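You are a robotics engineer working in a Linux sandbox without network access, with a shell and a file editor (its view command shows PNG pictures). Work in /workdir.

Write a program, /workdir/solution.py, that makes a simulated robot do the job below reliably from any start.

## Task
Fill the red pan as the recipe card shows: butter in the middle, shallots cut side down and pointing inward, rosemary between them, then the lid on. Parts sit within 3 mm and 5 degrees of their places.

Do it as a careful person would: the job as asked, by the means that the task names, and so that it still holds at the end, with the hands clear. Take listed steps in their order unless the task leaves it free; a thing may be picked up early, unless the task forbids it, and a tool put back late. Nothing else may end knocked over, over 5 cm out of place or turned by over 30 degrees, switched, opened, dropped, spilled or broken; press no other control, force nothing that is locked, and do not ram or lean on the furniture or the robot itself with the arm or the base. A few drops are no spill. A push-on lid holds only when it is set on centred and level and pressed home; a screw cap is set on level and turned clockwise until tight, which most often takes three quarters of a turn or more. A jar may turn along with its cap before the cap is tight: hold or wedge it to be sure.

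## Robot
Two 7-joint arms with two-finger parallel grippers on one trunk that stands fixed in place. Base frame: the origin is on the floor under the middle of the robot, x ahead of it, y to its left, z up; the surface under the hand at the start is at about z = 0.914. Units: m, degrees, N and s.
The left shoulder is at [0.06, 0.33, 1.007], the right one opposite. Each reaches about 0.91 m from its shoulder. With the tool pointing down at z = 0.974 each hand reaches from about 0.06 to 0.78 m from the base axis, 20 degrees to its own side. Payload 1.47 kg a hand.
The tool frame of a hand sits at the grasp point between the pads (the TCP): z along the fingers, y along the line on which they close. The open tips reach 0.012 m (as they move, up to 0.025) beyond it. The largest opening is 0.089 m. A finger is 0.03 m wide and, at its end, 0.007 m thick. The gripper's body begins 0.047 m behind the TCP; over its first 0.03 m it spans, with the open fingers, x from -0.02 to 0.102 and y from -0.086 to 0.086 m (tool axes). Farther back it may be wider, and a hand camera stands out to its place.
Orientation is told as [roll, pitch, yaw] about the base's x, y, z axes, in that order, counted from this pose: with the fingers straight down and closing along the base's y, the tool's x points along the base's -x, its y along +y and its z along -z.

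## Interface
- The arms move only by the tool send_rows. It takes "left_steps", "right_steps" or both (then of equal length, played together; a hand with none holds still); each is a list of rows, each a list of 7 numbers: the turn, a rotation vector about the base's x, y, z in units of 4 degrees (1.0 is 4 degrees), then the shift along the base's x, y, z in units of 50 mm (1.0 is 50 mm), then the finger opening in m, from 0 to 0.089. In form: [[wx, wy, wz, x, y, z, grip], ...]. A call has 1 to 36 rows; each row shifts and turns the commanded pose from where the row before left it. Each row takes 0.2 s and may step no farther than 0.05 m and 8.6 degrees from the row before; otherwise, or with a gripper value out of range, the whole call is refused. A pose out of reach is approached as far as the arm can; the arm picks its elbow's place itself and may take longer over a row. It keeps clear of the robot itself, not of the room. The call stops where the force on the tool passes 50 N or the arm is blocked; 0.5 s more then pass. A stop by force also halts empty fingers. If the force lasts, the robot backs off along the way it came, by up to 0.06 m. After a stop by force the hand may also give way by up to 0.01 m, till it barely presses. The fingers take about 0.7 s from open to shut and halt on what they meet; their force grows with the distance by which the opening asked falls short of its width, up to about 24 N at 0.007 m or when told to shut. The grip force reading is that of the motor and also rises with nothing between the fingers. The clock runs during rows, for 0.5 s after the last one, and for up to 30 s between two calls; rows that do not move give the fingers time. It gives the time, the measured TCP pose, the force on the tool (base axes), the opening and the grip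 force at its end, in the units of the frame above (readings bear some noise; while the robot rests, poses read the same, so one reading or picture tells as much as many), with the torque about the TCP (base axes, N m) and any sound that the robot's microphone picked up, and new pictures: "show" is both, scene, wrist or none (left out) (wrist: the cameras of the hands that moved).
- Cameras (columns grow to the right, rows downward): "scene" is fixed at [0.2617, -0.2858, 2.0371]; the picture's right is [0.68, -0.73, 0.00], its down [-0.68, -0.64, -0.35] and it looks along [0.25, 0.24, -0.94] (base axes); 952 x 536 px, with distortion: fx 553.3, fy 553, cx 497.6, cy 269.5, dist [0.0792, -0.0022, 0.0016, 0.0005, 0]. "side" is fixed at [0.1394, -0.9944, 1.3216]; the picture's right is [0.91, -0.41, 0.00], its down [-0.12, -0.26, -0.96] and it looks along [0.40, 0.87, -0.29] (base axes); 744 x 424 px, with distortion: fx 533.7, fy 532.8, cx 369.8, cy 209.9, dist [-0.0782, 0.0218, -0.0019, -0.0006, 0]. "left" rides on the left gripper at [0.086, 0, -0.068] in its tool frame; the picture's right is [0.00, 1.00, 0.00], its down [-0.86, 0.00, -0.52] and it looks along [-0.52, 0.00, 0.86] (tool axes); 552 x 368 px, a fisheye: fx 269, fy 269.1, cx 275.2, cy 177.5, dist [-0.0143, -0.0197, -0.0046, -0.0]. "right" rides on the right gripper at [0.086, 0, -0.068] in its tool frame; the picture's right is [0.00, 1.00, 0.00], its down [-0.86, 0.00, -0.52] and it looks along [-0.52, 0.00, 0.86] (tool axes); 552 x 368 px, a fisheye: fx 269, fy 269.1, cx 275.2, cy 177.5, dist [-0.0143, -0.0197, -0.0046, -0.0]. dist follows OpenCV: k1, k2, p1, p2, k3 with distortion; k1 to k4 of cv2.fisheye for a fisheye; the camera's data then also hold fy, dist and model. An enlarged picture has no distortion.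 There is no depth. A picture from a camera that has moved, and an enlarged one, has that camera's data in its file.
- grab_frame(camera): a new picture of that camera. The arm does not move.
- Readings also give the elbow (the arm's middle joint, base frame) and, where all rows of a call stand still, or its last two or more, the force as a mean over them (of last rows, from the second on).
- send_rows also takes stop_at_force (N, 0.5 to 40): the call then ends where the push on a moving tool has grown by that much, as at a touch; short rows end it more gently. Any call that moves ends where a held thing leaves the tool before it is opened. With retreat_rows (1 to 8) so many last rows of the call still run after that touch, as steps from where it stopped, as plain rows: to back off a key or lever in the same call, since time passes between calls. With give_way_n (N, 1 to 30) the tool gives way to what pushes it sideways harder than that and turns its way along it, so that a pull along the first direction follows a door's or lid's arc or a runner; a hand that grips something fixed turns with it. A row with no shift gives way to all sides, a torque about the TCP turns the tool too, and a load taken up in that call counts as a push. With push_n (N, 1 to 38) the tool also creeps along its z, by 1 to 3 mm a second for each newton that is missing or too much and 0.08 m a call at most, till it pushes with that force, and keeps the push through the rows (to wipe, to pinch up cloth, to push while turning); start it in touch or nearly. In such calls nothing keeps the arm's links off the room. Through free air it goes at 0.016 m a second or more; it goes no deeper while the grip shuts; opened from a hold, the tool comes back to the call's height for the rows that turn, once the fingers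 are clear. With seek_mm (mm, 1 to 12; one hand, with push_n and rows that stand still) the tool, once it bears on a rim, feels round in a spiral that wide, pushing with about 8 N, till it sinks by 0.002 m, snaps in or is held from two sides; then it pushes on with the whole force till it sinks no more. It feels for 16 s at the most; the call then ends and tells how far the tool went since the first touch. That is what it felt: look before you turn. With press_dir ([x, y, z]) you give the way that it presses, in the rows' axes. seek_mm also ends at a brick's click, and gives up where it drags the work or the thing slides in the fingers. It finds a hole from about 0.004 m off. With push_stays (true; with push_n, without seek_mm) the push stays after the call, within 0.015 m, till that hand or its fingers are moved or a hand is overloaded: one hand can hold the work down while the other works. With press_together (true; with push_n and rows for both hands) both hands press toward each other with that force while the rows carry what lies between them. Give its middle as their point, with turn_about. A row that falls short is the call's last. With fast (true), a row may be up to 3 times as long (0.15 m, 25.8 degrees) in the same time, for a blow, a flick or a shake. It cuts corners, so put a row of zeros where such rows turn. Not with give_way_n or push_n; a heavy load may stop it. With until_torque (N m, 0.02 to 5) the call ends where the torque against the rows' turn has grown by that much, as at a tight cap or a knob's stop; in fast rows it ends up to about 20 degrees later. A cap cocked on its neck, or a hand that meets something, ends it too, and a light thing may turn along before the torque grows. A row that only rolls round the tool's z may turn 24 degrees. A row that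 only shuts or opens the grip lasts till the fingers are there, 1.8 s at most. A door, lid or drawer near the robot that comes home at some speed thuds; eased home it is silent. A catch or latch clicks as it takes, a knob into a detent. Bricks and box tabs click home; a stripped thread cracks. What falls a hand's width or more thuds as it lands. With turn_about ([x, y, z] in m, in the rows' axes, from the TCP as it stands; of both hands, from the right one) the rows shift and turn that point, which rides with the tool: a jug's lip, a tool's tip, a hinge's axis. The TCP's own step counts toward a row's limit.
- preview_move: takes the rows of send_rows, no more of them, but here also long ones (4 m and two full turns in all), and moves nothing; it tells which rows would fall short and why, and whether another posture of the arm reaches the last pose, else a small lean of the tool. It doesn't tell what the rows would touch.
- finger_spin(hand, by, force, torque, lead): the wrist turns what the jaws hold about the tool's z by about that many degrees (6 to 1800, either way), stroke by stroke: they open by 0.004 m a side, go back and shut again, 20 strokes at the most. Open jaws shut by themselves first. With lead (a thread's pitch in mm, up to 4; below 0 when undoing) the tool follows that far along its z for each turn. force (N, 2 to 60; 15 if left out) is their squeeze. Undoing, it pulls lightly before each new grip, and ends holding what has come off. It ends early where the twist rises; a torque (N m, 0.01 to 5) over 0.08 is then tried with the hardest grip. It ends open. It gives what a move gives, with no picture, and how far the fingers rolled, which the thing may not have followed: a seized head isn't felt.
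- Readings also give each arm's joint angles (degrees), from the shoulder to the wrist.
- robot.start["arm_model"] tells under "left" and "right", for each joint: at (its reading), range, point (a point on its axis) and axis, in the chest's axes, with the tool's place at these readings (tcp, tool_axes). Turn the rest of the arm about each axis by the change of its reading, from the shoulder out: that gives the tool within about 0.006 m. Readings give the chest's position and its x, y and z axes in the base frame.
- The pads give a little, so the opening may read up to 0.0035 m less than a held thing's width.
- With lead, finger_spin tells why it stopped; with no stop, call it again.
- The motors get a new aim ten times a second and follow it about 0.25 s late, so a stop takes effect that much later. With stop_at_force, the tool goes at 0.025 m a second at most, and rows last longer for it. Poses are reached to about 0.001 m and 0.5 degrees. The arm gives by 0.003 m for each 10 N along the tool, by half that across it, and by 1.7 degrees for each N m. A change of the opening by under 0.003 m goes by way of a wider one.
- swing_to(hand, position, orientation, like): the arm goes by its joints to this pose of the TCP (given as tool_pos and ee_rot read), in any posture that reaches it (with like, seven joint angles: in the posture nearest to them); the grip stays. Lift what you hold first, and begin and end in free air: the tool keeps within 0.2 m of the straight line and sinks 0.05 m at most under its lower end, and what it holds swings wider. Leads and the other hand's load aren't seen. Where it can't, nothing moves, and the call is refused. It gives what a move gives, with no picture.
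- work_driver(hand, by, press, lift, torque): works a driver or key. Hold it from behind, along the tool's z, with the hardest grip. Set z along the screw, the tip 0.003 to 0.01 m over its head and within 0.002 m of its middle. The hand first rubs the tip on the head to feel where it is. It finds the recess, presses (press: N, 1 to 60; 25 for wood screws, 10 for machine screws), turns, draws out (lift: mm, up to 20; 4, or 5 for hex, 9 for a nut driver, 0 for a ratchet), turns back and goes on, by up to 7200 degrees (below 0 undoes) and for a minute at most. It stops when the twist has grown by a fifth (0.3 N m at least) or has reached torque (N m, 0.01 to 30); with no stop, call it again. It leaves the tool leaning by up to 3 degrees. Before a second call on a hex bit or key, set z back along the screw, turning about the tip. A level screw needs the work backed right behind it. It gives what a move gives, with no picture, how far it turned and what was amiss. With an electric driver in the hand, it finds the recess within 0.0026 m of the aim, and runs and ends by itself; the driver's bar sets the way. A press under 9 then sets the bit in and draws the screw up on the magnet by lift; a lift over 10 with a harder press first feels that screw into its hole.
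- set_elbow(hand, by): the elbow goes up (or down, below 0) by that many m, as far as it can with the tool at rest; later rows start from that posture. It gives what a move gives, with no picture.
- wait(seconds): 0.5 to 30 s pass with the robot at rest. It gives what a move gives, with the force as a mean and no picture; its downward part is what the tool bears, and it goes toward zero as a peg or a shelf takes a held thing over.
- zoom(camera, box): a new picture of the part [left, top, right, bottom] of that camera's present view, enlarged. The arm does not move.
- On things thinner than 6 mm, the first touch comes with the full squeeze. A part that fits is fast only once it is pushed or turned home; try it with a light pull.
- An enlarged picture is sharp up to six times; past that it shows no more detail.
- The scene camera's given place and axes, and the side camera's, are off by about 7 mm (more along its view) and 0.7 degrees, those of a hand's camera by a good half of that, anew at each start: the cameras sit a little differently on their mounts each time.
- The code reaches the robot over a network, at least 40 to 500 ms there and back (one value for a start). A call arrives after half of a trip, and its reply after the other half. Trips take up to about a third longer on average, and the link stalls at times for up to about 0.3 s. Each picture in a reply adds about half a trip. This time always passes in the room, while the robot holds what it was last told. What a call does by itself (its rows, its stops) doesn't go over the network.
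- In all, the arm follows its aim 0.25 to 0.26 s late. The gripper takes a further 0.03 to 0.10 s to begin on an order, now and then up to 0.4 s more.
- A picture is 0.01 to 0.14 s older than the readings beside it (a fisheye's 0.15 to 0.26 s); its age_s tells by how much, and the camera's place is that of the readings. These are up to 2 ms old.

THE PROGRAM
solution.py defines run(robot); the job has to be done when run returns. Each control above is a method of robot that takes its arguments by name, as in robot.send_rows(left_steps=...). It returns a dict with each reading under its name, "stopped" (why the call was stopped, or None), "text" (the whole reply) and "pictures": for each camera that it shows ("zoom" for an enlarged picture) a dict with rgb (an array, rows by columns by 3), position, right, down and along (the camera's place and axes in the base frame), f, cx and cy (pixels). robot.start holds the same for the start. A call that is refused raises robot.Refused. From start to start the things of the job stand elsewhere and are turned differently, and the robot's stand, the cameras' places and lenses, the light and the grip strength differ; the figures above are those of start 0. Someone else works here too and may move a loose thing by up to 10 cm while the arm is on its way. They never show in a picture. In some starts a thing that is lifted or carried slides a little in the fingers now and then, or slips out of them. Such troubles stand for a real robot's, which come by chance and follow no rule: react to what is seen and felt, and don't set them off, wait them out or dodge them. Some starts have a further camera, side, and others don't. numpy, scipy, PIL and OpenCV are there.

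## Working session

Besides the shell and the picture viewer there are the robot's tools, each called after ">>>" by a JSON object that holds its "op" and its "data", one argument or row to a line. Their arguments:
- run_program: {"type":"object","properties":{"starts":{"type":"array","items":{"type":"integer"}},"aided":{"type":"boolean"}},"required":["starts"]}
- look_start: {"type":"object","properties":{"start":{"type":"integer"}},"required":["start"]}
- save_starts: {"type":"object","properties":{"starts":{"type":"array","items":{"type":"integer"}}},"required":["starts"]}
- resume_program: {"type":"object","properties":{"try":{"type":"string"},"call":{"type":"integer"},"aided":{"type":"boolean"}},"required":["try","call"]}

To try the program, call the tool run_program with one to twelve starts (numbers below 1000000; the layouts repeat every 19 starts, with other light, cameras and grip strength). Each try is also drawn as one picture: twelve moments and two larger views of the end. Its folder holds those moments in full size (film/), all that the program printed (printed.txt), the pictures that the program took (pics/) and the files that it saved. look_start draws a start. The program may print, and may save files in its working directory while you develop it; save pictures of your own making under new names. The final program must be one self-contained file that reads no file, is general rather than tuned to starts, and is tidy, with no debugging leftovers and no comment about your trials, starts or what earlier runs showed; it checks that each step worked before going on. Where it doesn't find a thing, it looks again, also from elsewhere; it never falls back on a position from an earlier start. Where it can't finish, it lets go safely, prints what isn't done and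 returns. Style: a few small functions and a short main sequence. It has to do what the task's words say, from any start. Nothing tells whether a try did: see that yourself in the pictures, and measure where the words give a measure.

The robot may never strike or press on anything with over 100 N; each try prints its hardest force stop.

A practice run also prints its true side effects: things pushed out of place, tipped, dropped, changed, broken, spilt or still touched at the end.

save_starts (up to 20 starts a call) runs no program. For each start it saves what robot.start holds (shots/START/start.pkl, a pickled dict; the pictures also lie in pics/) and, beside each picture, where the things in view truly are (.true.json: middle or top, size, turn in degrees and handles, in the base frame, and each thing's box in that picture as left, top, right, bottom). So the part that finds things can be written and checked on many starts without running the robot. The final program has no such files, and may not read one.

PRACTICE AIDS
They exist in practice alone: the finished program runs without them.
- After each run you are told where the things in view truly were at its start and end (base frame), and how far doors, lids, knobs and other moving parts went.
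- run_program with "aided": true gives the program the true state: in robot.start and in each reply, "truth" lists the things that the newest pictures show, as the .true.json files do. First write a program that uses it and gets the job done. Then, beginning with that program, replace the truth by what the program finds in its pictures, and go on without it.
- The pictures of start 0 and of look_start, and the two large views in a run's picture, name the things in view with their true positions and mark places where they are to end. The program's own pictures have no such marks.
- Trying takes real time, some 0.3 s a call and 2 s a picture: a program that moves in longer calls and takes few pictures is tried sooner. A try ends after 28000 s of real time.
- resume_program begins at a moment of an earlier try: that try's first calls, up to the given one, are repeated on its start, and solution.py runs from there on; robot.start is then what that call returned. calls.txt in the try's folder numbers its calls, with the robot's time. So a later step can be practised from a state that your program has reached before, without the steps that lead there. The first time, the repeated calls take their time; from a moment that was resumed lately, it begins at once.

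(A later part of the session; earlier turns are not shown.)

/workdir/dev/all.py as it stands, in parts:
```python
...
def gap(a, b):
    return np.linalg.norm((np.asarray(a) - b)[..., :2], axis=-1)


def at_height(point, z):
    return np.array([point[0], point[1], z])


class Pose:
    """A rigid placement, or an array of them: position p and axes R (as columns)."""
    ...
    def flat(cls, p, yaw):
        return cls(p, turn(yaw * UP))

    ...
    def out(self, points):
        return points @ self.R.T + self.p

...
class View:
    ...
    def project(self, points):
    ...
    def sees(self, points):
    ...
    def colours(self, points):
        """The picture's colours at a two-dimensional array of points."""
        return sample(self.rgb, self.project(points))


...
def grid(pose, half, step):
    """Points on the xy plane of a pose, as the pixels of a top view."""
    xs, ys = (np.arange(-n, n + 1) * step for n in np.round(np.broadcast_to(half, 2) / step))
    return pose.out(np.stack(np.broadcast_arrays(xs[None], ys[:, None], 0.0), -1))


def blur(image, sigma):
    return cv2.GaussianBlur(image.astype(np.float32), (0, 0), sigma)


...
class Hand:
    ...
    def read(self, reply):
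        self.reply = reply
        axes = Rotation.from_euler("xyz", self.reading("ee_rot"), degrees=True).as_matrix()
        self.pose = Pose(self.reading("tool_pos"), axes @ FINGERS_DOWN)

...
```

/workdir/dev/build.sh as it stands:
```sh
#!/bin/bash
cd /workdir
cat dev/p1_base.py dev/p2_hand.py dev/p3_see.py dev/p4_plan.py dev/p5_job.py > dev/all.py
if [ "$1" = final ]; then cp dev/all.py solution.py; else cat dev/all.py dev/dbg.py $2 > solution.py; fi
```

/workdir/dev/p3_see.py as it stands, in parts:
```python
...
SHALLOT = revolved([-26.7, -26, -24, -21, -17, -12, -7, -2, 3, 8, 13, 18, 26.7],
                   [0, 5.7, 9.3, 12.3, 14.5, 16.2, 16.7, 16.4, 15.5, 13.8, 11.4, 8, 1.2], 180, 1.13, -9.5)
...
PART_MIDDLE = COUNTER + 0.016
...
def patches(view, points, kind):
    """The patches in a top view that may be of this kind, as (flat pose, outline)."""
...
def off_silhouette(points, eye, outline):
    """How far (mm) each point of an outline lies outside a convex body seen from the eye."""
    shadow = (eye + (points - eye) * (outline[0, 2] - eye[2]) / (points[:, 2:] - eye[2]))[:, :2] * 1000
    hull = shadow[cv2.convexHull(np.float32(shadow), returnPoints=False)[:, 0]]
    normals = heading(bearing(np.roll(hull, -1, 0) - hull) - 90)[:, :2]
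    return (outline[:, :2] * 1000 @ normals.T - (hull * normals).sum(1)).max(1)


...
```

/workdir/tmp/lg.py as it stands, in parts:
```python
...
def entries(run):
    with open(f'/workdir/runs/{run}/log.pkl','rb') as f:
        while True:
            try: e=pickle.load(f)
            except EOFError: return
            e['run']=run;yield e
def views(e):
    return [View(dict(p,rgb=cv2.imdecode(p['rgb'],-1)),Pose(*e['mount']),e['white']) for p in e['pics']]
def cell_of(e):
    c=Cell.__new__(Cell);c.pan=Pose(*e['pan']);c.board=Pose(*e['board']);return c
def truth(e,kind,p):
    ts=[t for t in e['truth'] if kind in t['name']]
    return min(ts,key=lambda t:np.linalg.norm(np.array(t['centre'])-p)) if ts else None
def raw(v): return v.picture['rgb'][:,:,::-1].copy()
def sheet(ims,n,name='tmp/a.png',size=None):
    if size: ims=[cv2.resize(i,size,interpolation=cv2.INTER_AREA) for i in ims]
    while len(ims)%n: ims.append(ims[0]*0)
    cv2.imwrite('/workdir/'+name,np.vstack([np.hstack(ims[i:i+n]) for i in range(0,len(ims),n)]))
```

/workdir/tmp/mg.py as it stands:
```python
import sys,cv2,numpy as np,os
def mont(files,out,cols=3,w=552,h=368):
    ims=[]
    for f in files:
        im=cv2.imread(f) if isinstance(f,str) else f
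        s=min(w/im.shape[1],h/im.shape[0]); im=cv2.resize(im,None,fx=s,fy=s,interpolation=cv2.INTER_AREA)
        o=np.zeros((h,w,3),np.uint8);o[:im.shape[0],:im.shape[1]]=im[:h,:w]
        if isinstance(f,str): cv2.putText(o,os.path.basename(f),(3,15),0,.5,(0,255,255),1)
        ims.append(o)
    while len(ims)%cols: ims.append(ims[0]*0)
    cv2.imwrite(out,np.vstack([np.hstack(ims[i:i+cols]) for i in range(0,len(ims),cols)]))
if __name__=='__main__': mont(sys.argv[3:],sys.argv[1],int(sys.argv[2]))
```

```bash
cd /workdir; cat tmp/lg.py tmp/f3.py tmp/f1.py; cat tmp/e2.py tmp/fake.py; ls runs/010_start7; cut -c1-200 runs/010_start7/log.txt | head -150
```

```text
exec(open('/workdir/dev/all.py').read())
import pickle,sys,time,glob,os
sys.path.insert(0,'/workdir/tmp')
from mg import mont
def entries(run):
    with open(f'/workdir/runs/{run}/log.pkl','rb') as f:
        while True:
            try: e=pickle.load(f)
            except EOFError: return
            e['run']=run;yield e
def views(e):
    return [View(dict(p,rgb=cv2.imdecode(p['rgb'],-1)),Pose(*e['mount']),e['white']) for p in e['pics']]
def cell_of(e):
    c=Cell.__new__(Cell);c.pan=Pose(*e['pan']);c.board=Pose(*e['board']);return c
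def truth(e,kind,p):
    ts=[t for t in e['truth'] if kind in t['name']]
    return min(ts,key=lambda t:np.linalg.norm(np.array(t['centre'])-p)) if ts else None
def raw(v): return v.picture['rgb'][:,:,::-1].copy()
def sheet(ims,n,name='tmp/a.png',size=None):
    if size: ims=[cv2.resize(i,size,interpolation=cv2.INTER_AREA) for i in ims]
    while len(ims)%n: ims.append(ims[0]*0)
    cv2.imwrite('/workdir/'+name,np.vstack([np.hstack(ims[i:i+n]) for i in range(0,len(ims),n)]))
exec(open('/workdir/tmp/lg.py').read())
K=sys.argv[1].split(',');R=[]
for run in sys.argv[2:]:
    for e in entries(run):
        if e['tag']!='look' or e['kind'] not in K: continue
        vs=views(e);c=cell_of(e);k=e['kind'];t0=time.time()
        try: p=measure_part(k,vs[2:],e['point'],c.ground)
        except Trouble as x: print(run,e['n'],k,x);continue
        t=truth(e,k,p.p)
        if not t: continue
        d=(p.p-t['centre'])*1000;dy=wrap(p.yaw-t['yaw'],PERIOD[k]);pan=gap(p.p,c.pan.p)<.12
        R.append((pan,*d,dy))
        if np.hypot(*d[:2])>1.5 or abs(dy)>1.6 or (abs(p.tilt-t['tilt'])>3 and k!='rosemary') or abs(d[2])>1.6: print(run,e['n'],k,'pan' if pan else '',np.round(d,1),'yaw %.1f tilt %.0f/%d %.1fs'%(dy,p.tilt,t['tilt'],time.time()-t0))
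R=np.array(R)
for m in(0,1):
    x=R[R[:,0]==m,1:]
    if len(x): print(m,len(x),np.round(x.mean(0),2),np.round(x.std(0),2))
exec(open('/workdir/tmp/lg.py').read())
ims=[]
for run,n in (('010_start0',215),('010_start1',273),('010_start1',124),('010_start7',None)):
    es=[e for e in entries(run) if e['tag']=='look']
    e=[e for e in es if e['n']==n][0] if n else es[-1]
    for v in views(e)[2:]:
        im=raw(v);pts=grid(Pose(at_height(e['point'],PART_MIDDLE)),.075,.0003)
        for p,o in patches(v,pts,'shallot'):
            for u in v.project(o): cv2.circle(im,tuple(np.int32(u)),1,(0,255,0),-1)
        ims.append(im)
sheet(ims,4,size=(480,480))
exec(open('/workdir/tmp/fake.py').read())
def inspect(c,p): pass
def carry(c,part,m):
    h=m.hand;g=part.pose.R.T@m.pick.R
    body=m.pick.into(part.pose.out(BODY[part.kind]))
    pts=gripper_points(m.width,.003);lift=m.place.out(pts)[:,2].min()-c.ground(m.goal.p)
    pit=np.degrees(np.arcsin(g[2,0]));roll=np.degrees(np.arcsin(g[2,1]));sp=wrap(bearing(g[:,1])-90,90 if part.kind=='butter' else 180)
    L.append('%s%s%s(t%d l%d/%d s%d p%d r%d h%.0f%s)'%(h.name[0].upper(),part.kind[0],'>' if gap(m.goal.p,c.pan.p)<.1 else '~',part.pose.tilt,180-m.pick.tilt+.5,180-m.place.tilt+.5,round(sp),round(pit),round(roll),lift*1000,'' if m.opening-m.width>.01 else ' n'))
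    part.pose=m.goal
def nudge(h,part,a,b):
    L.append('NUDGE%s l%d'%(h.name[0],180-a.tilt+.5));part.pose=part.pose.moved((b.p-a.p)/2)
Cell.use=lambda s,h:h
for n in map(int,sys.argv[1:] or range(19)):
    c=make(n);c.fresh=True;L=[];t=time.time()
    def survey(c): c.fresh=True
    try:
        for s in RECIPE: fill(c,s,.5)
    except Trouble as e: L.append(str(e))
    print(n,len(c.parts),'%.0fs'%(time.time()-t),len(L),' '.join(x for x in L if 'l0/0 s0 p0 r0 h2)' not in x and 'l0/0 s0 p0 r0 h1)' not in x))
exec(open('/workdir/dev/all.py').read())
import time,pickle,sys
sys.path.insert(0,'/workdir/tmp')
from lay import things
class Fake:
    def __init__(s,n): s.start=pickle.load(open(f'/workdir/shots/{n}/start.pkl','rb'))
    def preview_move(s,**k): return {'text':'ok'}
def make(n):
    c=Cell(Fake(n));T=things(n)
    t=[t for t in T if 'enamel' in t['name']][0];c.pan=Pose.flat(at_height(np.array(t['centre'])-.0725*heading(t['yaw']),PAN_FLOOR),t['yaw'])
    t=[t for t in T if 'bamboo' in t['name']][0];c.board=Pose.flat(t['centre'],t['yaw'])
    c.helper,c.cook=c.hands
    for t in T:
        k=t['name'].split()[0]
        if k not in BODY: continue
        p=np.array(t['centre']);P=Pose.flat(p,t['yaw'])
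        l=c.board.into(p);e=np.abs(l[:2])-[.115,.14];ax=e.argmax();out=c.board.R[:,ax]*np.sign(l[ax])
        if k=='rosemary':
            pit=np.degrees(np.arcsin(max(0,t['foot_top_z'][1]-t['foot_top_z'][0]-.0225*(t['tilt']%90==45)-.016*(t['tilt']%90!=45))/.072))
            if pit>2: P=Pose(p,P.R@turn([0,pit*np.sign(P.R[:,0]@out),0]))
        elif t['tilt']>2:
            R=turn(np.cross(UP,out)*t['tilt']);best=min(np.arange(0,360,1.),key=lambda y:abs(wrap(bearing((R@turn(y*UP))[:,0])-t['yaw'])));P=Pose(p,R@turn(best*UP))
            if t['tilt']==90: P=Pose(p,turn(t['yaw']*UP)@turn([90,0,0]))
        if P.tilt<1: P=resting(k,at_height(p,BOARD_TOP if p[2]>.93 else COUNTER),t['yaw'])
        c.parts.append(Part(k,P))
    return c
calls.txt
film
film.png
log.pkl
log.txt
pics
printed.txt
solution.py
  14.5 #8 overview [0.736, -0.168, 0.954] [0.506, 0.064, 0.92] right
  87.5 #30   rim [-2.0, 2.4]
  87.5 #30 survey pan [0.731, -0.1626, 0.919] -79.3 ([-0.5, 0.2, 0.0], -79.0) board err [-0.1, 0.5, 0.0] yaw -0.1 tilt 0/0 cpu 50
  87.5 #30     butter [0.525, 0.161, 0.93] False err [-1.6, 4.5, -4.0] yaw 41.4 tilt 0/0
  87.5 #30     shallot [0.579, 0.121, 0.93] False err [-3.6, -2.1, -5.0] yaw 176.6 tilt 0/0
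  87.5 #30     shallot [0.655, 0.141, 0.93] False err [-9.1, -10.1, 7.0] yaw -176.0 tilt 0/0
  87.5 #30     shallot [0.313, 0.059, 0.93] False err [8.7, 1.1, 7.0] yaw 18.9 tilt 0/0
  87.5 #30     shallot [0.46, 0.195, 0.93] False err [0.4, 0.3, -5.0] yaw 0.9 tilt 0/0
  87.5 #30     shallot [0.514, 0.269, 0.93] False err [-2.0, -6.2, 7.0] yaw -3.6 tilt 0/0
  87.5 #30     rosemary [0.419, -0.068, 0.93] False err [4.5, 0.1, 8.0] yaw 2.4 tilt 0/135
  87.5 #30     rosemary [0.418, 0.162, 0.93] False err [-4.4, 3.0, -2.0] yaw 6.3 tilt 0/25
 128.6 #36 inspect butter [0.5266, 0.1564, 0.9345] -111.8 tilt 0 err [-0.4, 0.4, 0.5] yaw 0.2 tilt 0/0
 128.6 #37 CARRY Rb> lean 10/10 twist 22/-3 spin 0 pitch 10 roll 0 at [-0.8, 0.0, -4.4] w 28/40 goal [0.731, -0.1626, 0.9275] -169.3
 156.4 #48   took right p[0.5255, 0.1531, 0.9547] tw22 lean10 j7 -30 w28.0 g15.7 F[0.4, 0.4, -0.4] d[0.2, 0.0, -0.3] r[0.0, 0.1, -0.0]
 161.3 #49   over right p[0.7282, -0.1626, 1.0162] tw-3 lean10 j7 -5 w28.0 g16.4 F[0.8, 1.1, 0.2]
 173.7 #55   stopped send_rows stopped in row 10 (right hand): the force on the tool changed by as much as was asked; the commanded pose now lies on the row's line, as far along as 
 173.7 #55   down right p[0.7277, -0.1628, 0.9475] tw-3 lean10 j7 -7 w28.0 g16.4 F[-0.8, 0.4, 0.7] d[0.2, 0.5, -0.5] r[0.0, -0.2, -0.1]
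 183.6 #63   rim [-0.3, -0.5]
 183.6 #63 inspect butter [0.731, -0.162, 0.9275] -79.5 tilt 0 err [0.0, 0.0, 0.5] yaw -0.5 tilt 0/0
 183.6 #63   OFF butter 0.20 [-0.6, 0.1, 0.0] -0.2
 201.4 #71 inspect shallot [0.6652, 0.15, 0.925] 32.2 tilt 13 err [1.2, -1.0, 2.0] yaw -0.8 tilt 13/0
 201.4 #72 CARRY Ls~ lean 6/8 twist 49/-52 spin 0 pitch 0 roll 8 at [-6.0, 0.7, -4.0] w 33/45 goal [0.5019, 0.0675, 0.9355] -81.6
 228.9 #84   took left p[0.6621, 0.1473, 0.9464] tw49 lean6 j7 50 w29.1 g15.4 F[-0.1, -0.2, 0.1] d[0.7, 0.5, 0.0] r[0.2, -0.0, 0.1]
 234.5 #85   over left p[0.5043, 0.0766, 1.0166] tw-52 lean8 j7 -52 w29.1 g15.9 F[0.8, -0.7, 0.6]
 241.4 #88   stopped send_rows stopped in row 3 (left hand): the force on the tool changed by as much as was asked; the commanded pose now lies on the row's line, as far along as th
 241.4 #88   down left p[0.5048, 0.0743, 0.9625] tw-52 lean8 j7 -52 w29.1 g15.6 F[-1.5, -0.2, 0.3] d[-0.3, 0.3, 6.3] r[-0.2, -0.0, -0.2]
 259.2 #98 inspect shallot [0.5026, 0.0693, 0.9355] -81.5 tilt 0 err [0.6, 0.3, 0.5] yaw -0.5 tilt 0/0
 259.2 #99 CARRY Rs> lean 20/20 twist 56/56 spin 0 pitch 20 roll 0 at [-12.3, 0.0, -2.9] w 33/45 goal [0.7482, -0.0985, 0.9285] -105.0
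 281.0 #108   took right p[0.502, 0.0735, 0.9562] tw56 lean20 j7 -70 w31.7 g10.5 F[-0.4, 0.2, 0.2] d[-0.0, 0.5, 0.1] r[-0.1, -0.3, -0.0]
 285.3 #109   over right p[0.7323, -0.0994, 1.0162] tw56 lean20 j7 -64 w31.7 g10.2 F[-0.1, -0.1, -0.7]
 297.9 #115   stopped send_rows stopped in row 10 (right hand): the force on the tool changed by as much as was asked; the commanded pose now lies on the row's line, as far along as 
 297.9 #115   down right p[0.75, -0.0953, 0.9492] tw56 lean20 j7 -65 w31.7 g10.4 F[-0.8, 0.1, 0.8] d[0.8, -0.5, 0.1] r[0.0, 0.1, -0.1]
 309.3 #123   rim [0.3, -0.6]
 309.3 #123 inspect shallot [0.7489, -0.1005, 0.9285] -103.9 tilt 0 err [-0.1, -0.5, 0.5] yaw 1.1 tilt 0/0
 309.3 #123   OFF shallot 0.72 [1.8, 1.2, 0.0] 1.1
 309.3 #124 CARRY Rs! lean 20/20 twist 58/57 spin 0 pitch 20 roll 0 at [-6.0, -0.0, -2.9] w 33/45 goal [0.7482, -0.0985, 0.9285] -105.0
 333.9 #135   took right p[0.7471, -0.103, 0.9489] tw58 lean20 j7 -66 w30.1 g20.6 F[0.3, 0.0, 0.1] d[-1.2, 0.0, -0.2] r[0.0, -0.0, -0.0]
 335.4 #136   over right p[0.749, -0.0999, 0.9552] tw57 lean20 j7 -64 w30.1 g21.5 F[0.4, -0.6, 0.5]
 342.2 #140   stopped send_rows stopped in row 9 (right hand): the force on the tool changed by as much as was asked; the commanded pose now lies on the row's line, as far along as t
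 342.2 #140   down right p[0.7472, -0.1014, 0.9489] tw56 lean20 j7 -65 w30.1 g21.0 F[0.3, 0.4, 0.2] d[-0.4, -0.4, -0.2] r[0.4, -0.1, -0.4]
 353.3 #148   rim [0.3, -0.4]
 353.3 #148 inspect shallot [0.7482, -0.0979, 0.9285] -106.1 tilt 0 err [0.2, 0.1, 0.5] yaw 0.9 tilt 0/0
 353.3 #148   OFF shallot 0.22 [-0.5, -0.2, 0.0] -1.1
 369.9 #156 inspect shallot [0.5827, 0.1232, 0.9355] 40.5 tilt 0 err [-0.3, 0.2, 0.5] yaw -0.5 tilt 0/0
 369.9 #157   preview right hand would fall short: row 3, 4, 5 (row 3: the arm would meet the other arm; short by 0.007 m and 0.0 degrees; another posture of the arm reaches the last pose)
 369.9 #158   preview right hand would fall short: row 3, 4, 5 (row 3: the arm would meet the other arm; short by 0.009 m and 0.0 degrees; another posture of the arm reaches the last pose)
 369.9 #159 CARRY Ls~ lean 0/0 twist 63/-0 spin 0 pitch 0 roll 0 at [-6.0, -0.0, -8.0] w 33/45 goal [0.5019, 0.0675, 0.9355] -30.9
 394.9 #170   took left p[0.5779, 0.119, 0.9534] tw63 lean0 j7 66 w32.0 g13.9 F[-0.1, 0.7, -0.4] d[-0.3, -0.3, 0.9] r[-0.3, 0.2, 0.4]
 399.2 #171   over left p[0.4969, 0.0697, 1.0151] tw-0 lean0 j7 1 w32.0 g14.2 F[-0.3, 0.7, -0.1]
 410.6 #177   stopped send_rows stopped in row 5 (left hand): the force on the tool changed by as much as was asked; the commanded pose now lies on the row's line, as far along as th
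 410.6 #177   down left p[0.4967, 0.0701, 0.9533] tw-0 lean0 j7 3 w32.0 g14.1 F[-0.1, -0.3, 1.1] d[-0.0, -0.5, 0.8] r[0.1, 0.0, -0.0]
 427.4 #187 inspect shallot [0.5025, 0.0671, 0.9355] -30.4 tilt 0 err [0.5, 0.1, 0.5] yaw 0.6 tilt 0/0
 427.4 #188 CARRY Rs> lean 0/0 twist -73/-73 spin 0 pitch 0 roll 0 at [-6.0, 0.0, -8.0] w 33/45 goal [0.6916, -0.1091, 0.9285] -53.6
 449.3 #197   took right p[0.4972, 0.0702, 0.9524] tw-73 lean0 j7 75 w32.7 g16.5 F[0.6, 0.2, -0.1] d[-0.2, 0.1, -0.1] r[0.1, -0.1, -0.3]
 453.4 #198   over right p[0.6819, -0.1061, 1.0158] tw-73 lean0 j7 73 w32.7 g16.1 F[0.3, 0.7, 0.0]
 466.1 #204   stopped send_rows stopped in row 10 (right hand): the force on the tool changed by as much as was asked; the commanded pose now lies on the row's line, as far along as 
 466.1 #204   down right p[0.6878, -0.1055, 0.9453] tw-73 lean0 j7 73 w32.7 g16.2 F[0.1, 0.3, 0.2] d[-0.3, -1.2, -0.2] r[-0.1, -0.3, -0.0]
 477.7 #212   rim [0.1, -0.6]
 477.7 #212 inspect shallot [0.6918, -0.1104, 0.9285] -53.7 tilt 0 err [0.8, -0.4, 0.5] yaw 0.3 tilt 0/0
 477.7 #212   OFF shallot 0.41 [1.1, -0.6, 0.0] -0.1
 488.0 #218 inspect shallot [0.4615, 0.1981, 0.9357] 139.4 tilt 20 err [1.5, 3.1, 0.7] yaw 0.4 tilt 20/0
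 488.0 #219   preview left hand would fall short: row 3, 5, 6, 7 (row 3: the arm would meet the other arm; short by 0.019 m and 0.0 degrees; no clear posture reaches the last pose from here; it does w
 488.0 #220   preview left hand would fall short: row 3, 5, 6 (row 3: the arm would meet the other arm; short by 0.019 m and 0.0 degrees; no clear posture reaches the last pose from here; it does with
 488.0 #221   preview left hand would fall short: row 3, 6, 7, 8 (row 3: the arm would meet the other arm; short by 0.019 m and 0.0 degrees; no clear posture reaches the last pose from here; it does w
 488.0 #222   preview left hand would fall short: row 3, 6, 7 (row 3: the arm would meet the other arm; short by 0.019 m and 0.0 degrees; no clear posture reaches the last pose from here; it does with
 488.0 #223   preview left hand would fall short: row 3, 5, 6, 7 (row 3: the arm would meet the other arm; short by 0.013 m and 0.0 degrees; no clear posture reaches the last pose from here; it does w
 488.0 #224   preview left hand would fall short: row 3, 5, 6 (row 3: the arm would meet the other arm; short by 0.013 m and 0.0 degrees; no clear posture reaches the last pose from here)
 488.0 #225   preview left hand would fall short: row 3, 6, 7, 8, 9 (row 3: the arm would meet the other arm; short by 0.019 m and 0.0 degrees; no clear posture reaches the last pose from here; it doe
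 488.0 #226 CARRY Ls~ lean 22/10 twist -25/35 spin 0 pitch -10 roll -0 at [13.7, 0.0, -5.4] w 32/44 goal [0.5019, 0.0675, 0.9355] -176.5
 521.8 #239   took left p[0.4594, 0.2085, 0.9536] tw-25 lean22 j7 -35 w32.1 g16.7 F[0.2, 0.2, 0.2] d[0.7, -0.6, -0.2] r[0.1, -0.2, 0.1]
 525.3 #240   over left p[0.493, 0.0663, 1.0165] tw35 lean10 j7 33 w32.1 g16.2 F[0.1, 0.4, -0.2]
 535.0 #245   stopped send_rows stopped in row 3 (left hand): the force on the tool changed by as much as was asked; the commanded pose now lies on the row's line, as far along as th
 535.0 #245   down left p[0.4924, 0.0667, 0.961] tw35 lean10 j7 32 w32.1 g16.2 F[-0.3, -1.3, 0.5] d[-0.1, -0.2, 6.2] r[-0.1, 0.2, -0.2]
 551.3 #255 inspect shallot [0.5023, 0.0668, 0.9355] -176.8 tilt 0 err [0.3, 0.8, 0.5] yaw 0.2 tilt 0/0
 551.3 #256 CARRY Rs> lean 20/20 twist -38/-38 spin 0 pitch 20 roll 0 at [-12.3, 0.0, -2.9] w 33/45 goal [0.7897, -0.1936, 0.9285] 152.1
 574.6 #267   took right p[0.5071, 0.0676, 0.9565] tw-39 lean20 j7 60 w31.2 g10.4 F[-0.2, 0.6, 2.5] d[1.0, 0.6, 0.4] r[0.0, -0.1, -0.3]
 579.6 #268   over right p[0.7809, -0.1971, 1.0149] tw-38 lean20 j7 48 w31.2 g10.0 F[0.0, 0.8, -0.8]
 591.9 #274   stopped send_rows stopped in row 9 (right hand): the force on the tool changed by as much as was asked; the commanded pose now lies on the row's line, as far along as t
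 591.9 #274   down right p[0.7934, -0.1957, 0.9498] tw-38 lean20 j7 51 w31.2 g10.5 F[0.2, -0.4, -0.1] d[0.3, -0.3, 0.7] r[-0.0, -0.2, -0.1]
 602.5 #282   rim [0.4, -0.6]
 602.5 #282 inspect shallot [0.7903, -0.1894, 0.9246] 149.9 tilt 32 err [1.3, 4.6, -3.4] yaw -2.1 tilt 32/0
 602.5 #282   OFF shallot 6.49 [1.5, -4.0, -3.9] -2.2
 602.5 #282 PRINT shallot: there is no way to move the shallot; looking again
 671.0 #306   rim [-2.9, -0.2]
 671.0 #306 survey pan [0.7311, -0.1628, 0.919] -79.3 ([-0.5, -0.0, 0.0], -79.0) board err [-0.3, 0.7, 0.0] yaw -0.0 tilt 0/0 cpu 110
 671.0 #306     butter [0.731, -0.163, 0.928] True err [0.1, -0.8, 0.5] yaw -0.3 tilt 0/0
 671.0 #306     shallot [0.692, -0.109, 0.928] True err [0.7, 0.7, 0.5] yaw 0.4 tilt 0/0
 671.0 #306     shallot [0.748, -0.099, 0.928] True err [0.4, -0.6, 0.5] yaw 2.0 tilt 0/0
 671.0 #306     shallot [0.311, 0.06, 0.93] False err [7.5, 2.5, 7.0] yaw 15.9 tilt 0/0
 671.0 #306     shallot [0.511, 0.271, 0.93] False err [-4.9, -4.4, 7.0] yaw -4.3 tilt 0/0
 671.0 #306     shallot [0.784, -0.192, 0.93] False err [-4.7, 1.9, 2.0] yaw -18.3 tilt 0/0
 671.0 #306     rosemary [0.418, 0.161, 0.93] False err [-4.3, 2.4, -2.0] yaw 3.3 tilt 0/25
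 671.0 #306     rosemary [0.416, -0.065, 0.93] False err [0.8, 3.4, 8.0] yaw -0.7 tilt 0/135
 706.6 #312   rim [0.6, -0.4]
 706.6 #312 inspect shallot [0.7919, -0.1893, 0.9255] 149.9 tilt 41 err [2.9, 4.7, -2.5] yaw -2.1 tilt 41/0
 706.6 #312   OFF shallot 8.17 [0.3, -5.0, -3.0] -2.2
 706.6 #312 PRINT shallot: there is no way to move the shallot; looking again
 774.4 #336   rim [-3.0, 0.1]
 774.4 #336 survey pan [0.7311, -0.1627, 0.919] -79.3 ([-0.4, 0.0, 0.0], -79.0) board err [-0.1, 0.8, 0.0] yaw -0.0 tilt 0/0 cpu 140
 774.4 #336     butter [0.731, -0.163, 0.928] True err [0.1, -0.7, 0.5] yaw -0.3 tilt 0/0
 774.4 #336     shallot [0.692, -0.109, 0.928] True err [0.7, 0.7, 0.5] yaw 0.4 tilt 0/0
 774.4 #336     shallot [0.748, -0.099, 0.928] True err [0.3, -0.6, 0.5] yaw 2.0 tilt 0/0
 774.4 #336     shallot [0.313, 0.058, 0.93] False err [8.6, 0.4, 7.0] yaw -165.1 tilt 0/0
 774.4 #336     shallot [0.514, 0.267, 0.93] False err [-1.8, -7.5, 7.0] yaw -6.1 tilt 0/0
 774.4 #336     shallot [0.786, -0.194, 0.93] False err [-2.6, 0.2, 2.0] yaw 2.9 tilt 0/0
 774.4 #336     rosemary [0.42, -0.069, 0.93] False err [5.3, -1.1, 8.0] yaw -12.1 tilt 0/135
 774.4 #336     rosemary [0.418, 0.162, 0.93] False err [-3.7, 3.3, -2.0] yaw 11.8 tilt 0/25
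 808.9 #342   rim [0.0, -0.4]
 808.9 #342 inspect shallot [0.7859, -0.1964, 0.9241] 153.3 tilt 35 err [-3.1, -2.4, -3.9] yaw 1.3 tilt 35/0
 808.9 #342   OFF shallot 7.03 [2.2, 4.2, -4.4] 1.2
 808.9 #342 PRINT shallot: there is no way to move the shallot; looking again
 876.5 #366   rim [-3.2, 0.0]
 876.5 #366 survey pan [0.7309, -0.1627, 0.919] -79.3 ([-0.6, 0.1, 0.0], -79.0) board err [-0.0, 0.6, 0.0] yaw -0.1 tilt 0/0 cpu 172
 876.5 #366     butter [0.731, -0.163, 0.928] True err [-0.1, -0.7, 0.5] yaw -0.3 tilt 0/0
 876.5 #366     shallot [0.692, -0.109, 0.928] True err [0.5, 0.8, 0.5] yaw 0.4 tilt 0/0
 876.5 #366     shallot [0.748, -0.099, 0.928] True err [0.1, -0.6, 0.5] yaw 2.0 tilt 0/0
 876.5 #366     shallot [0.314, 0.061, 0.93] False err [9.8, 3.3, 7.0] yaw -176.6 tilt 0/0
 876.5 #366     shallot [0.516, 0.271, 0.93] False err [-0.1, -4.1, 7.0] yaw -1.3 tilt 0/0
 876.5 #366     shallot [0.786, -0.192, 0.93] False err [-3.0, 2.0, 2.0] yaw -7.8 tilt 0/0
 876.5 #366     rosemary [0.42, -0.067, 0.93] False err [5.1, 1.0, 8.0] yaw 2.6 tilt 0/135
 876.5 #366     rosemary [0.42, 0.161, 0.93] False err [-2.2, 2.0, -2.0] yaw -5.6 tilt 0/25
 913.3 #372   rim [0.5, -0.5]
 913.3 #372 inspect shallot [0.791, -0.19, 0.9248] 149.9 tilt 32 err [2.0, 4.0, -3.2] yaw -2.1 tilt 32/0
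 913.3 #372   OFF shallot 6.48 [0.5, -4.0, -3.7] -2.2
 913.3 #372 PRINT shallot: there is no way to move the shallot; looking again
 980.6 #396   rim [-2.8, 0.1]
 980.6 #396 survey pan [0.7311, -0.1626, 0.919] -79.4 ([-0.5, 0.1, 0.0], -79.0) board err [-0.3, 0.7, 0.0] yaw -0.1 tilt 0/0 cpu 204
 980.6 #396     butter [0.731, -0.163, 0.928] True err [0.1, -0.6, 0.5] yaw -0.4 tilt 0/0
 980.6 #396     shallot [0.692, -0.109, 0.928] True err [0.8, 0.9, 0.5] yaw 0.3 tilt 0/0
 980.6 #396     shallot [0.748, -0.099, 0.928] True err [0.4, -0.5, 0.5] yaw 1.9 tilt 0/0
 980.6 #396     shallot [0.311, 0.058, 0.93] False err [7.2, 0.2, 7.0] yaw 18.1 tilt 0/0
 980.6 #396     shallot [0.511, 0.268, 0.93] False err [-5.3, -6.7, 7.0] yaw -6.3 tilt 0/0
 980.6 #396     shallot [0.786, -0.194, 0.93] False err [-2.7, 0.2, 2.0] yaw 3.6 tilt 0/0
 980.6 #396     rosemary [0.417, -0.066, 0.93] False err [1.6, 2.4, 8.0] yaw -1.0 tilt 0/135
 980.6 #396     rosemary [0.417, 0.162, 0.93] False err [-4.6, 3.0, -2.0] yaw 8.3 tilt 0/25
1022.9 #404 inspect shallot [0.516, 0.2746, 0.9235] -66.5 tilt 0 err [-0.0, -0.4, 0.5] yaw 1.5 tilt 0/0
1037.6 #412   rim [0.2, -0.6]
1037.6 #412 inspect shallot [0.7919, -0.1898, 0.9257] 149.7 tilt 38 err [2.9, 4.2, -2.3] yaw -2.3 tilt 38/0
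1037.6 #412 PRINT shallot: there is no way to move the shallot; looking again
1106.1 #436   rim [-3.2, -0.1]
1106.1 #436 survey pan [0.731, -0.1627, 0.919] -79.3 ([-0.6, 0.0, 0.0], -79.0) board err [-0.2, 0.7, 0.0] yaw 0.0 tilt 0/0 cpu 237
1106.1 #436     butter [0.731, -0.163, 0.928] True err [-0.0, -0.7, 0.5] yaw -0.3 tilt 0/0
1106.1 #436     shallot [0.692, -0.109, 0.928] True err [0.6, 0.7, 0.5] yaw 0.4 tilt 0/0
1106.1 #436     shallot [0.748, -0.099, 0.928] True err [0.2, -0.6, 0.5] yaw 1.9 tilt 0/0
1106.1 #436     shallot [0.314, 0.058, 0.93] False err [9.5, -0.4, 7.0] yaw 3.8 tilt 0/0
1106.1 #436     shallot [0.516, 0.268, 0.93] False err [0.2, -6.6, 7.0] yaw -2.9 tilt 0/0
1106.1 #436     shallot [0.786, -0.192, 0.93] False err [-3.3, 1.6, 2.0] yaw -5.0 tilt 0/0
1106.1 #436     rosemary [0.418, -0.065, 0.93] False err [2.8, 3.4, 8.0] yaw 0.1 tilt 0/135
1106.1 #436     rosemary [0.42, 0.163, 0.93] False err [-2.2, 3.9, -2.0] yaw 6.1 tilt 0/25
1143.4 #442 inspect shallot [0.304, 0.0584, 0.9235] -116.1 tilt 0 err [0.0, 0.4, 0.5] yaw -0.1 tilt 0/0
```

```bash
cd /workdir; bash dev/build.sh; cat > tmp/f1.py <<'EOF'
exec(open('/workdir/tmp/lg.py').read())
# usage: f1.py kind run:n run:n ...
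ims=[];kind=sys.argv[1]
for a in sys.argv[2:]:
    run,n=a.split(':');n=int(n)
    e=[e for e in entries(run) if e['tag']=='look' and e['n']==n][0]
    for v in views(e)[2:]:
        im=raw(v);pts=grid(Pose(at_height(e['point'],PART_MIDDLE)),.075,.0003)
        for p,o in patches(v,pts,kind):
            for u in v.project(o): cv2.circle(im,tuple(np.int32(u)),1,(0,255,0) if kind!='rosemary' else (0,0,255),-1)
        ims.append(im)
sheet(ims,4,size=(480,480))
EOF
OMP_NUM_THREADS=1 python tmp/f3.py shallot 010_start7; OMP_NUM_THREADS=1 python tmp/f1.py shallot 010_start7:71 010_start7:218 010_start7:404 010_start7:510
```

```text
010_start7 71 shallot  [ 1.1 -0.8  2.2] yaw -0.6 tilt 12/0 1.8s
010_start7 218 shallot  [1.6 3.4 1.5] yaw 0.8 tilt 20/0 1.6s
010_start7 404 shallot the pictures of the shallot do not agree
010_start7 510 shallot the pictures of the shallot do not agree
010_start7 616 shallot the pictures of the shallot do not agree
0 9 [ 0.43  0.53  0.8  -0.1 ] [0.6  1.09 0.58 0.44]
1 15 [-0.15  0.57  0.5   0.21] [0.34 0.4  0.   0.22]
```

View /workdir/tmp/a.png

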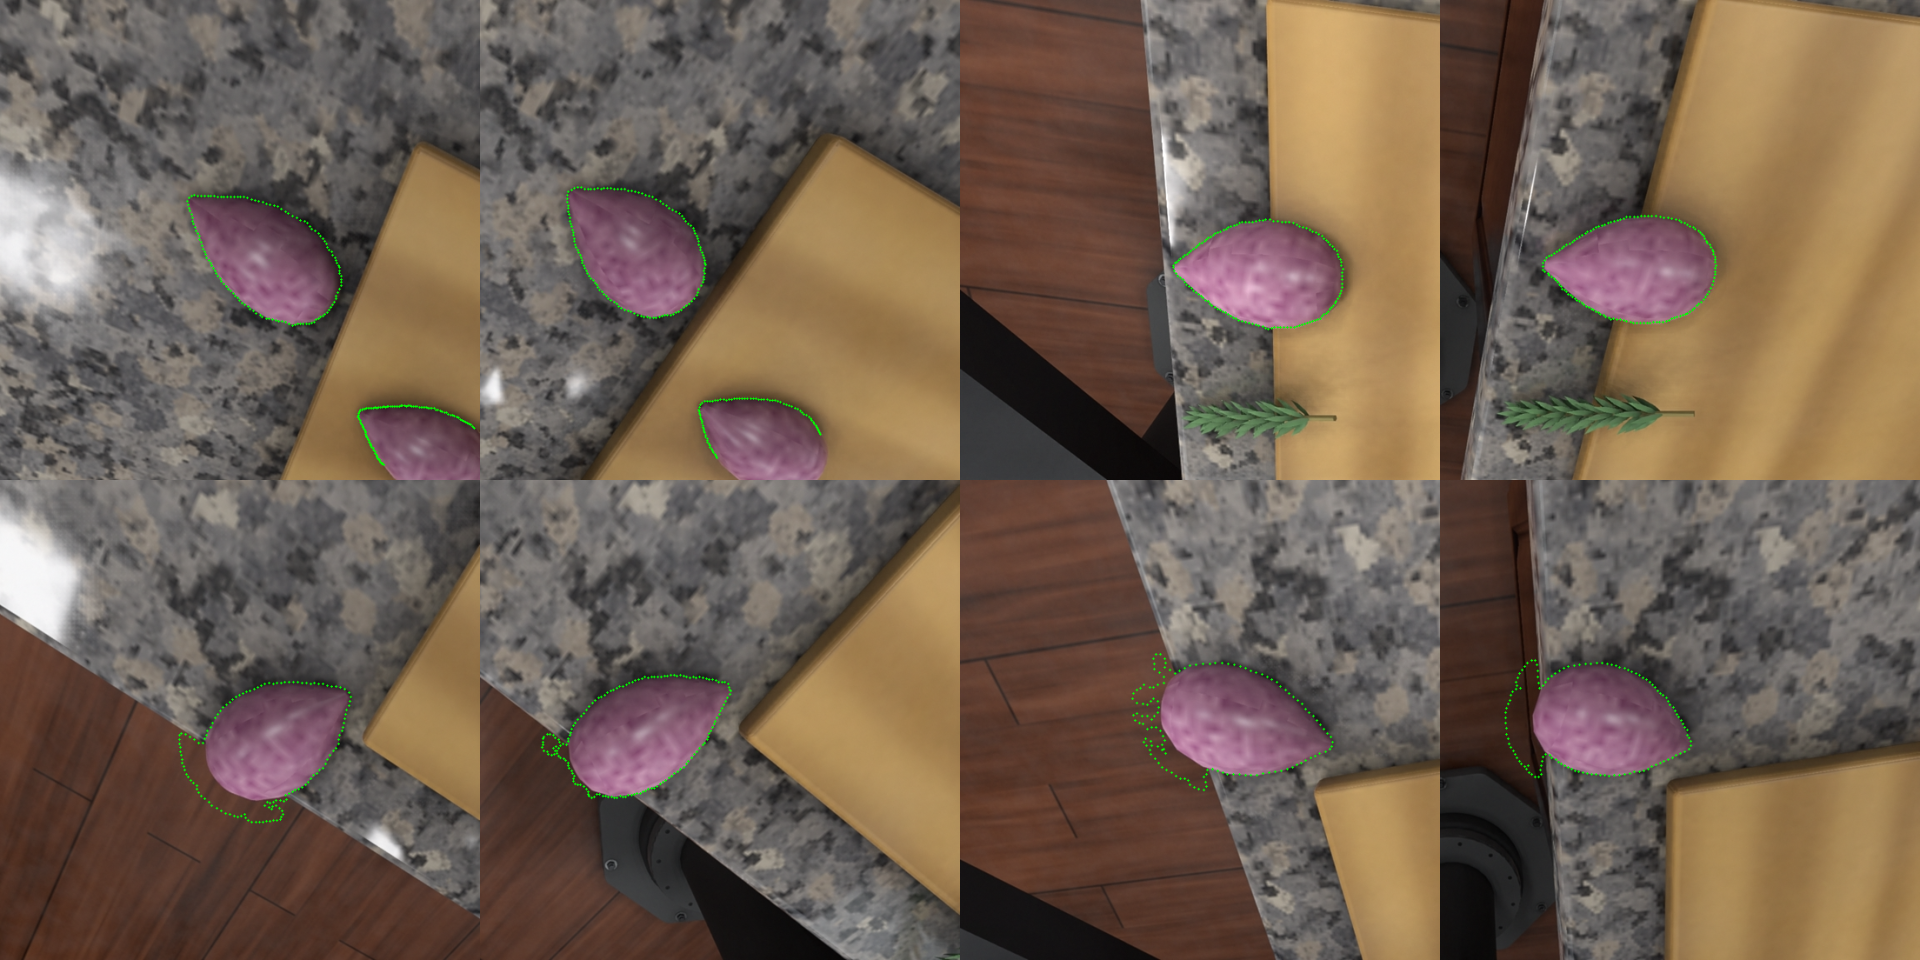

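```bash
cd /workdir; cat > tmp/g1.py <<'EOF'
exec(open('/workdir/tmp/lg.py').read())
# colour scatter inside / outside the true silhouette of flat shallots
H=np.zeros((2,2,300,300))
for run in sys.argv[1:]:
    for e in entries(run):
        if e['tag']!='look' or e['kind']!='shallot': continue
        t=truth(e,'shallot',e['point'])
        if not t or t['tilt']>1: continue
        vs=views(e);c=cell_of(e)
        P=Pose.flat(np.array(t['centre'])+[0,0,.0005],t['yaw'])
        pan=int(gap(P.p,c.pan.p)<.12)
        pts=grid(Pose(at_height(P.p,PART_MIDDLE)),.045,.0005)
        for v in vs[2:]:
            d=off_silhouette(P.out(SHALLOT),v.pose.p,pts.reshape(-1,3)).reshape(pts.shape[:2])
            rgb=blur(v.colours(pts),1);light=rgb.mean(-1);r,g,b=np.moveaxis(rgb,-1,0)/(light+.03)
            s=v.sees(pts)
            for k,m in enumerate(((d<-1.2)&(d>-4),(d>1.8)&(d<8))):
                x=np.clip(((r-g)[m&s]+.2)*200,0,299).astype(int);y=np.clip((.6-(b-g)[m&s])*250,0,299).astype(int)
                np.add.at(H[pan,k],(y,x),1)
ims=[]
for pan in (0,1):
    im=np.zeros((300,300,3),np.uint8);im[...,2]=np.clip(np.log1p(H[pan,0])*60,0,255);im[...,1]=np.clip(np.log1p(H[pan,1])*60,0,255)
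    im=cv2.resize(im,(900,900),interpolation=0)
    for v in np.arange(-.2,1.3,.2): cv2.line(im,(int((v+.2)*600),0),(int((v+.2)*600),900),(90,60,60));cv2.putText(im,'%.1f'%v,(int((v+.2)*600),890),0,.5,(255,255,255))
    for v in np.arange(-.6,.6,.1): cv2.line(im,(0,int((.6-v)*750)),(900,int((.6-v)*750)),(90,60,60));cv2.putText(im,'%.1f'%v,(0,int((.6-v)*750)),0,.5,(255,255,255))
    cv2.line(im,(0,int((.6-.42)*750)),(600,int((.6+.58)*750)),(255,255,255))
    ims.append(im)
sheet(ims,2)
EOF
OMP_NUM_THREADS=1 python tmp/g1.py 010_start0 010_start1 010_start6 010_start7
```

```text
(no output)
```

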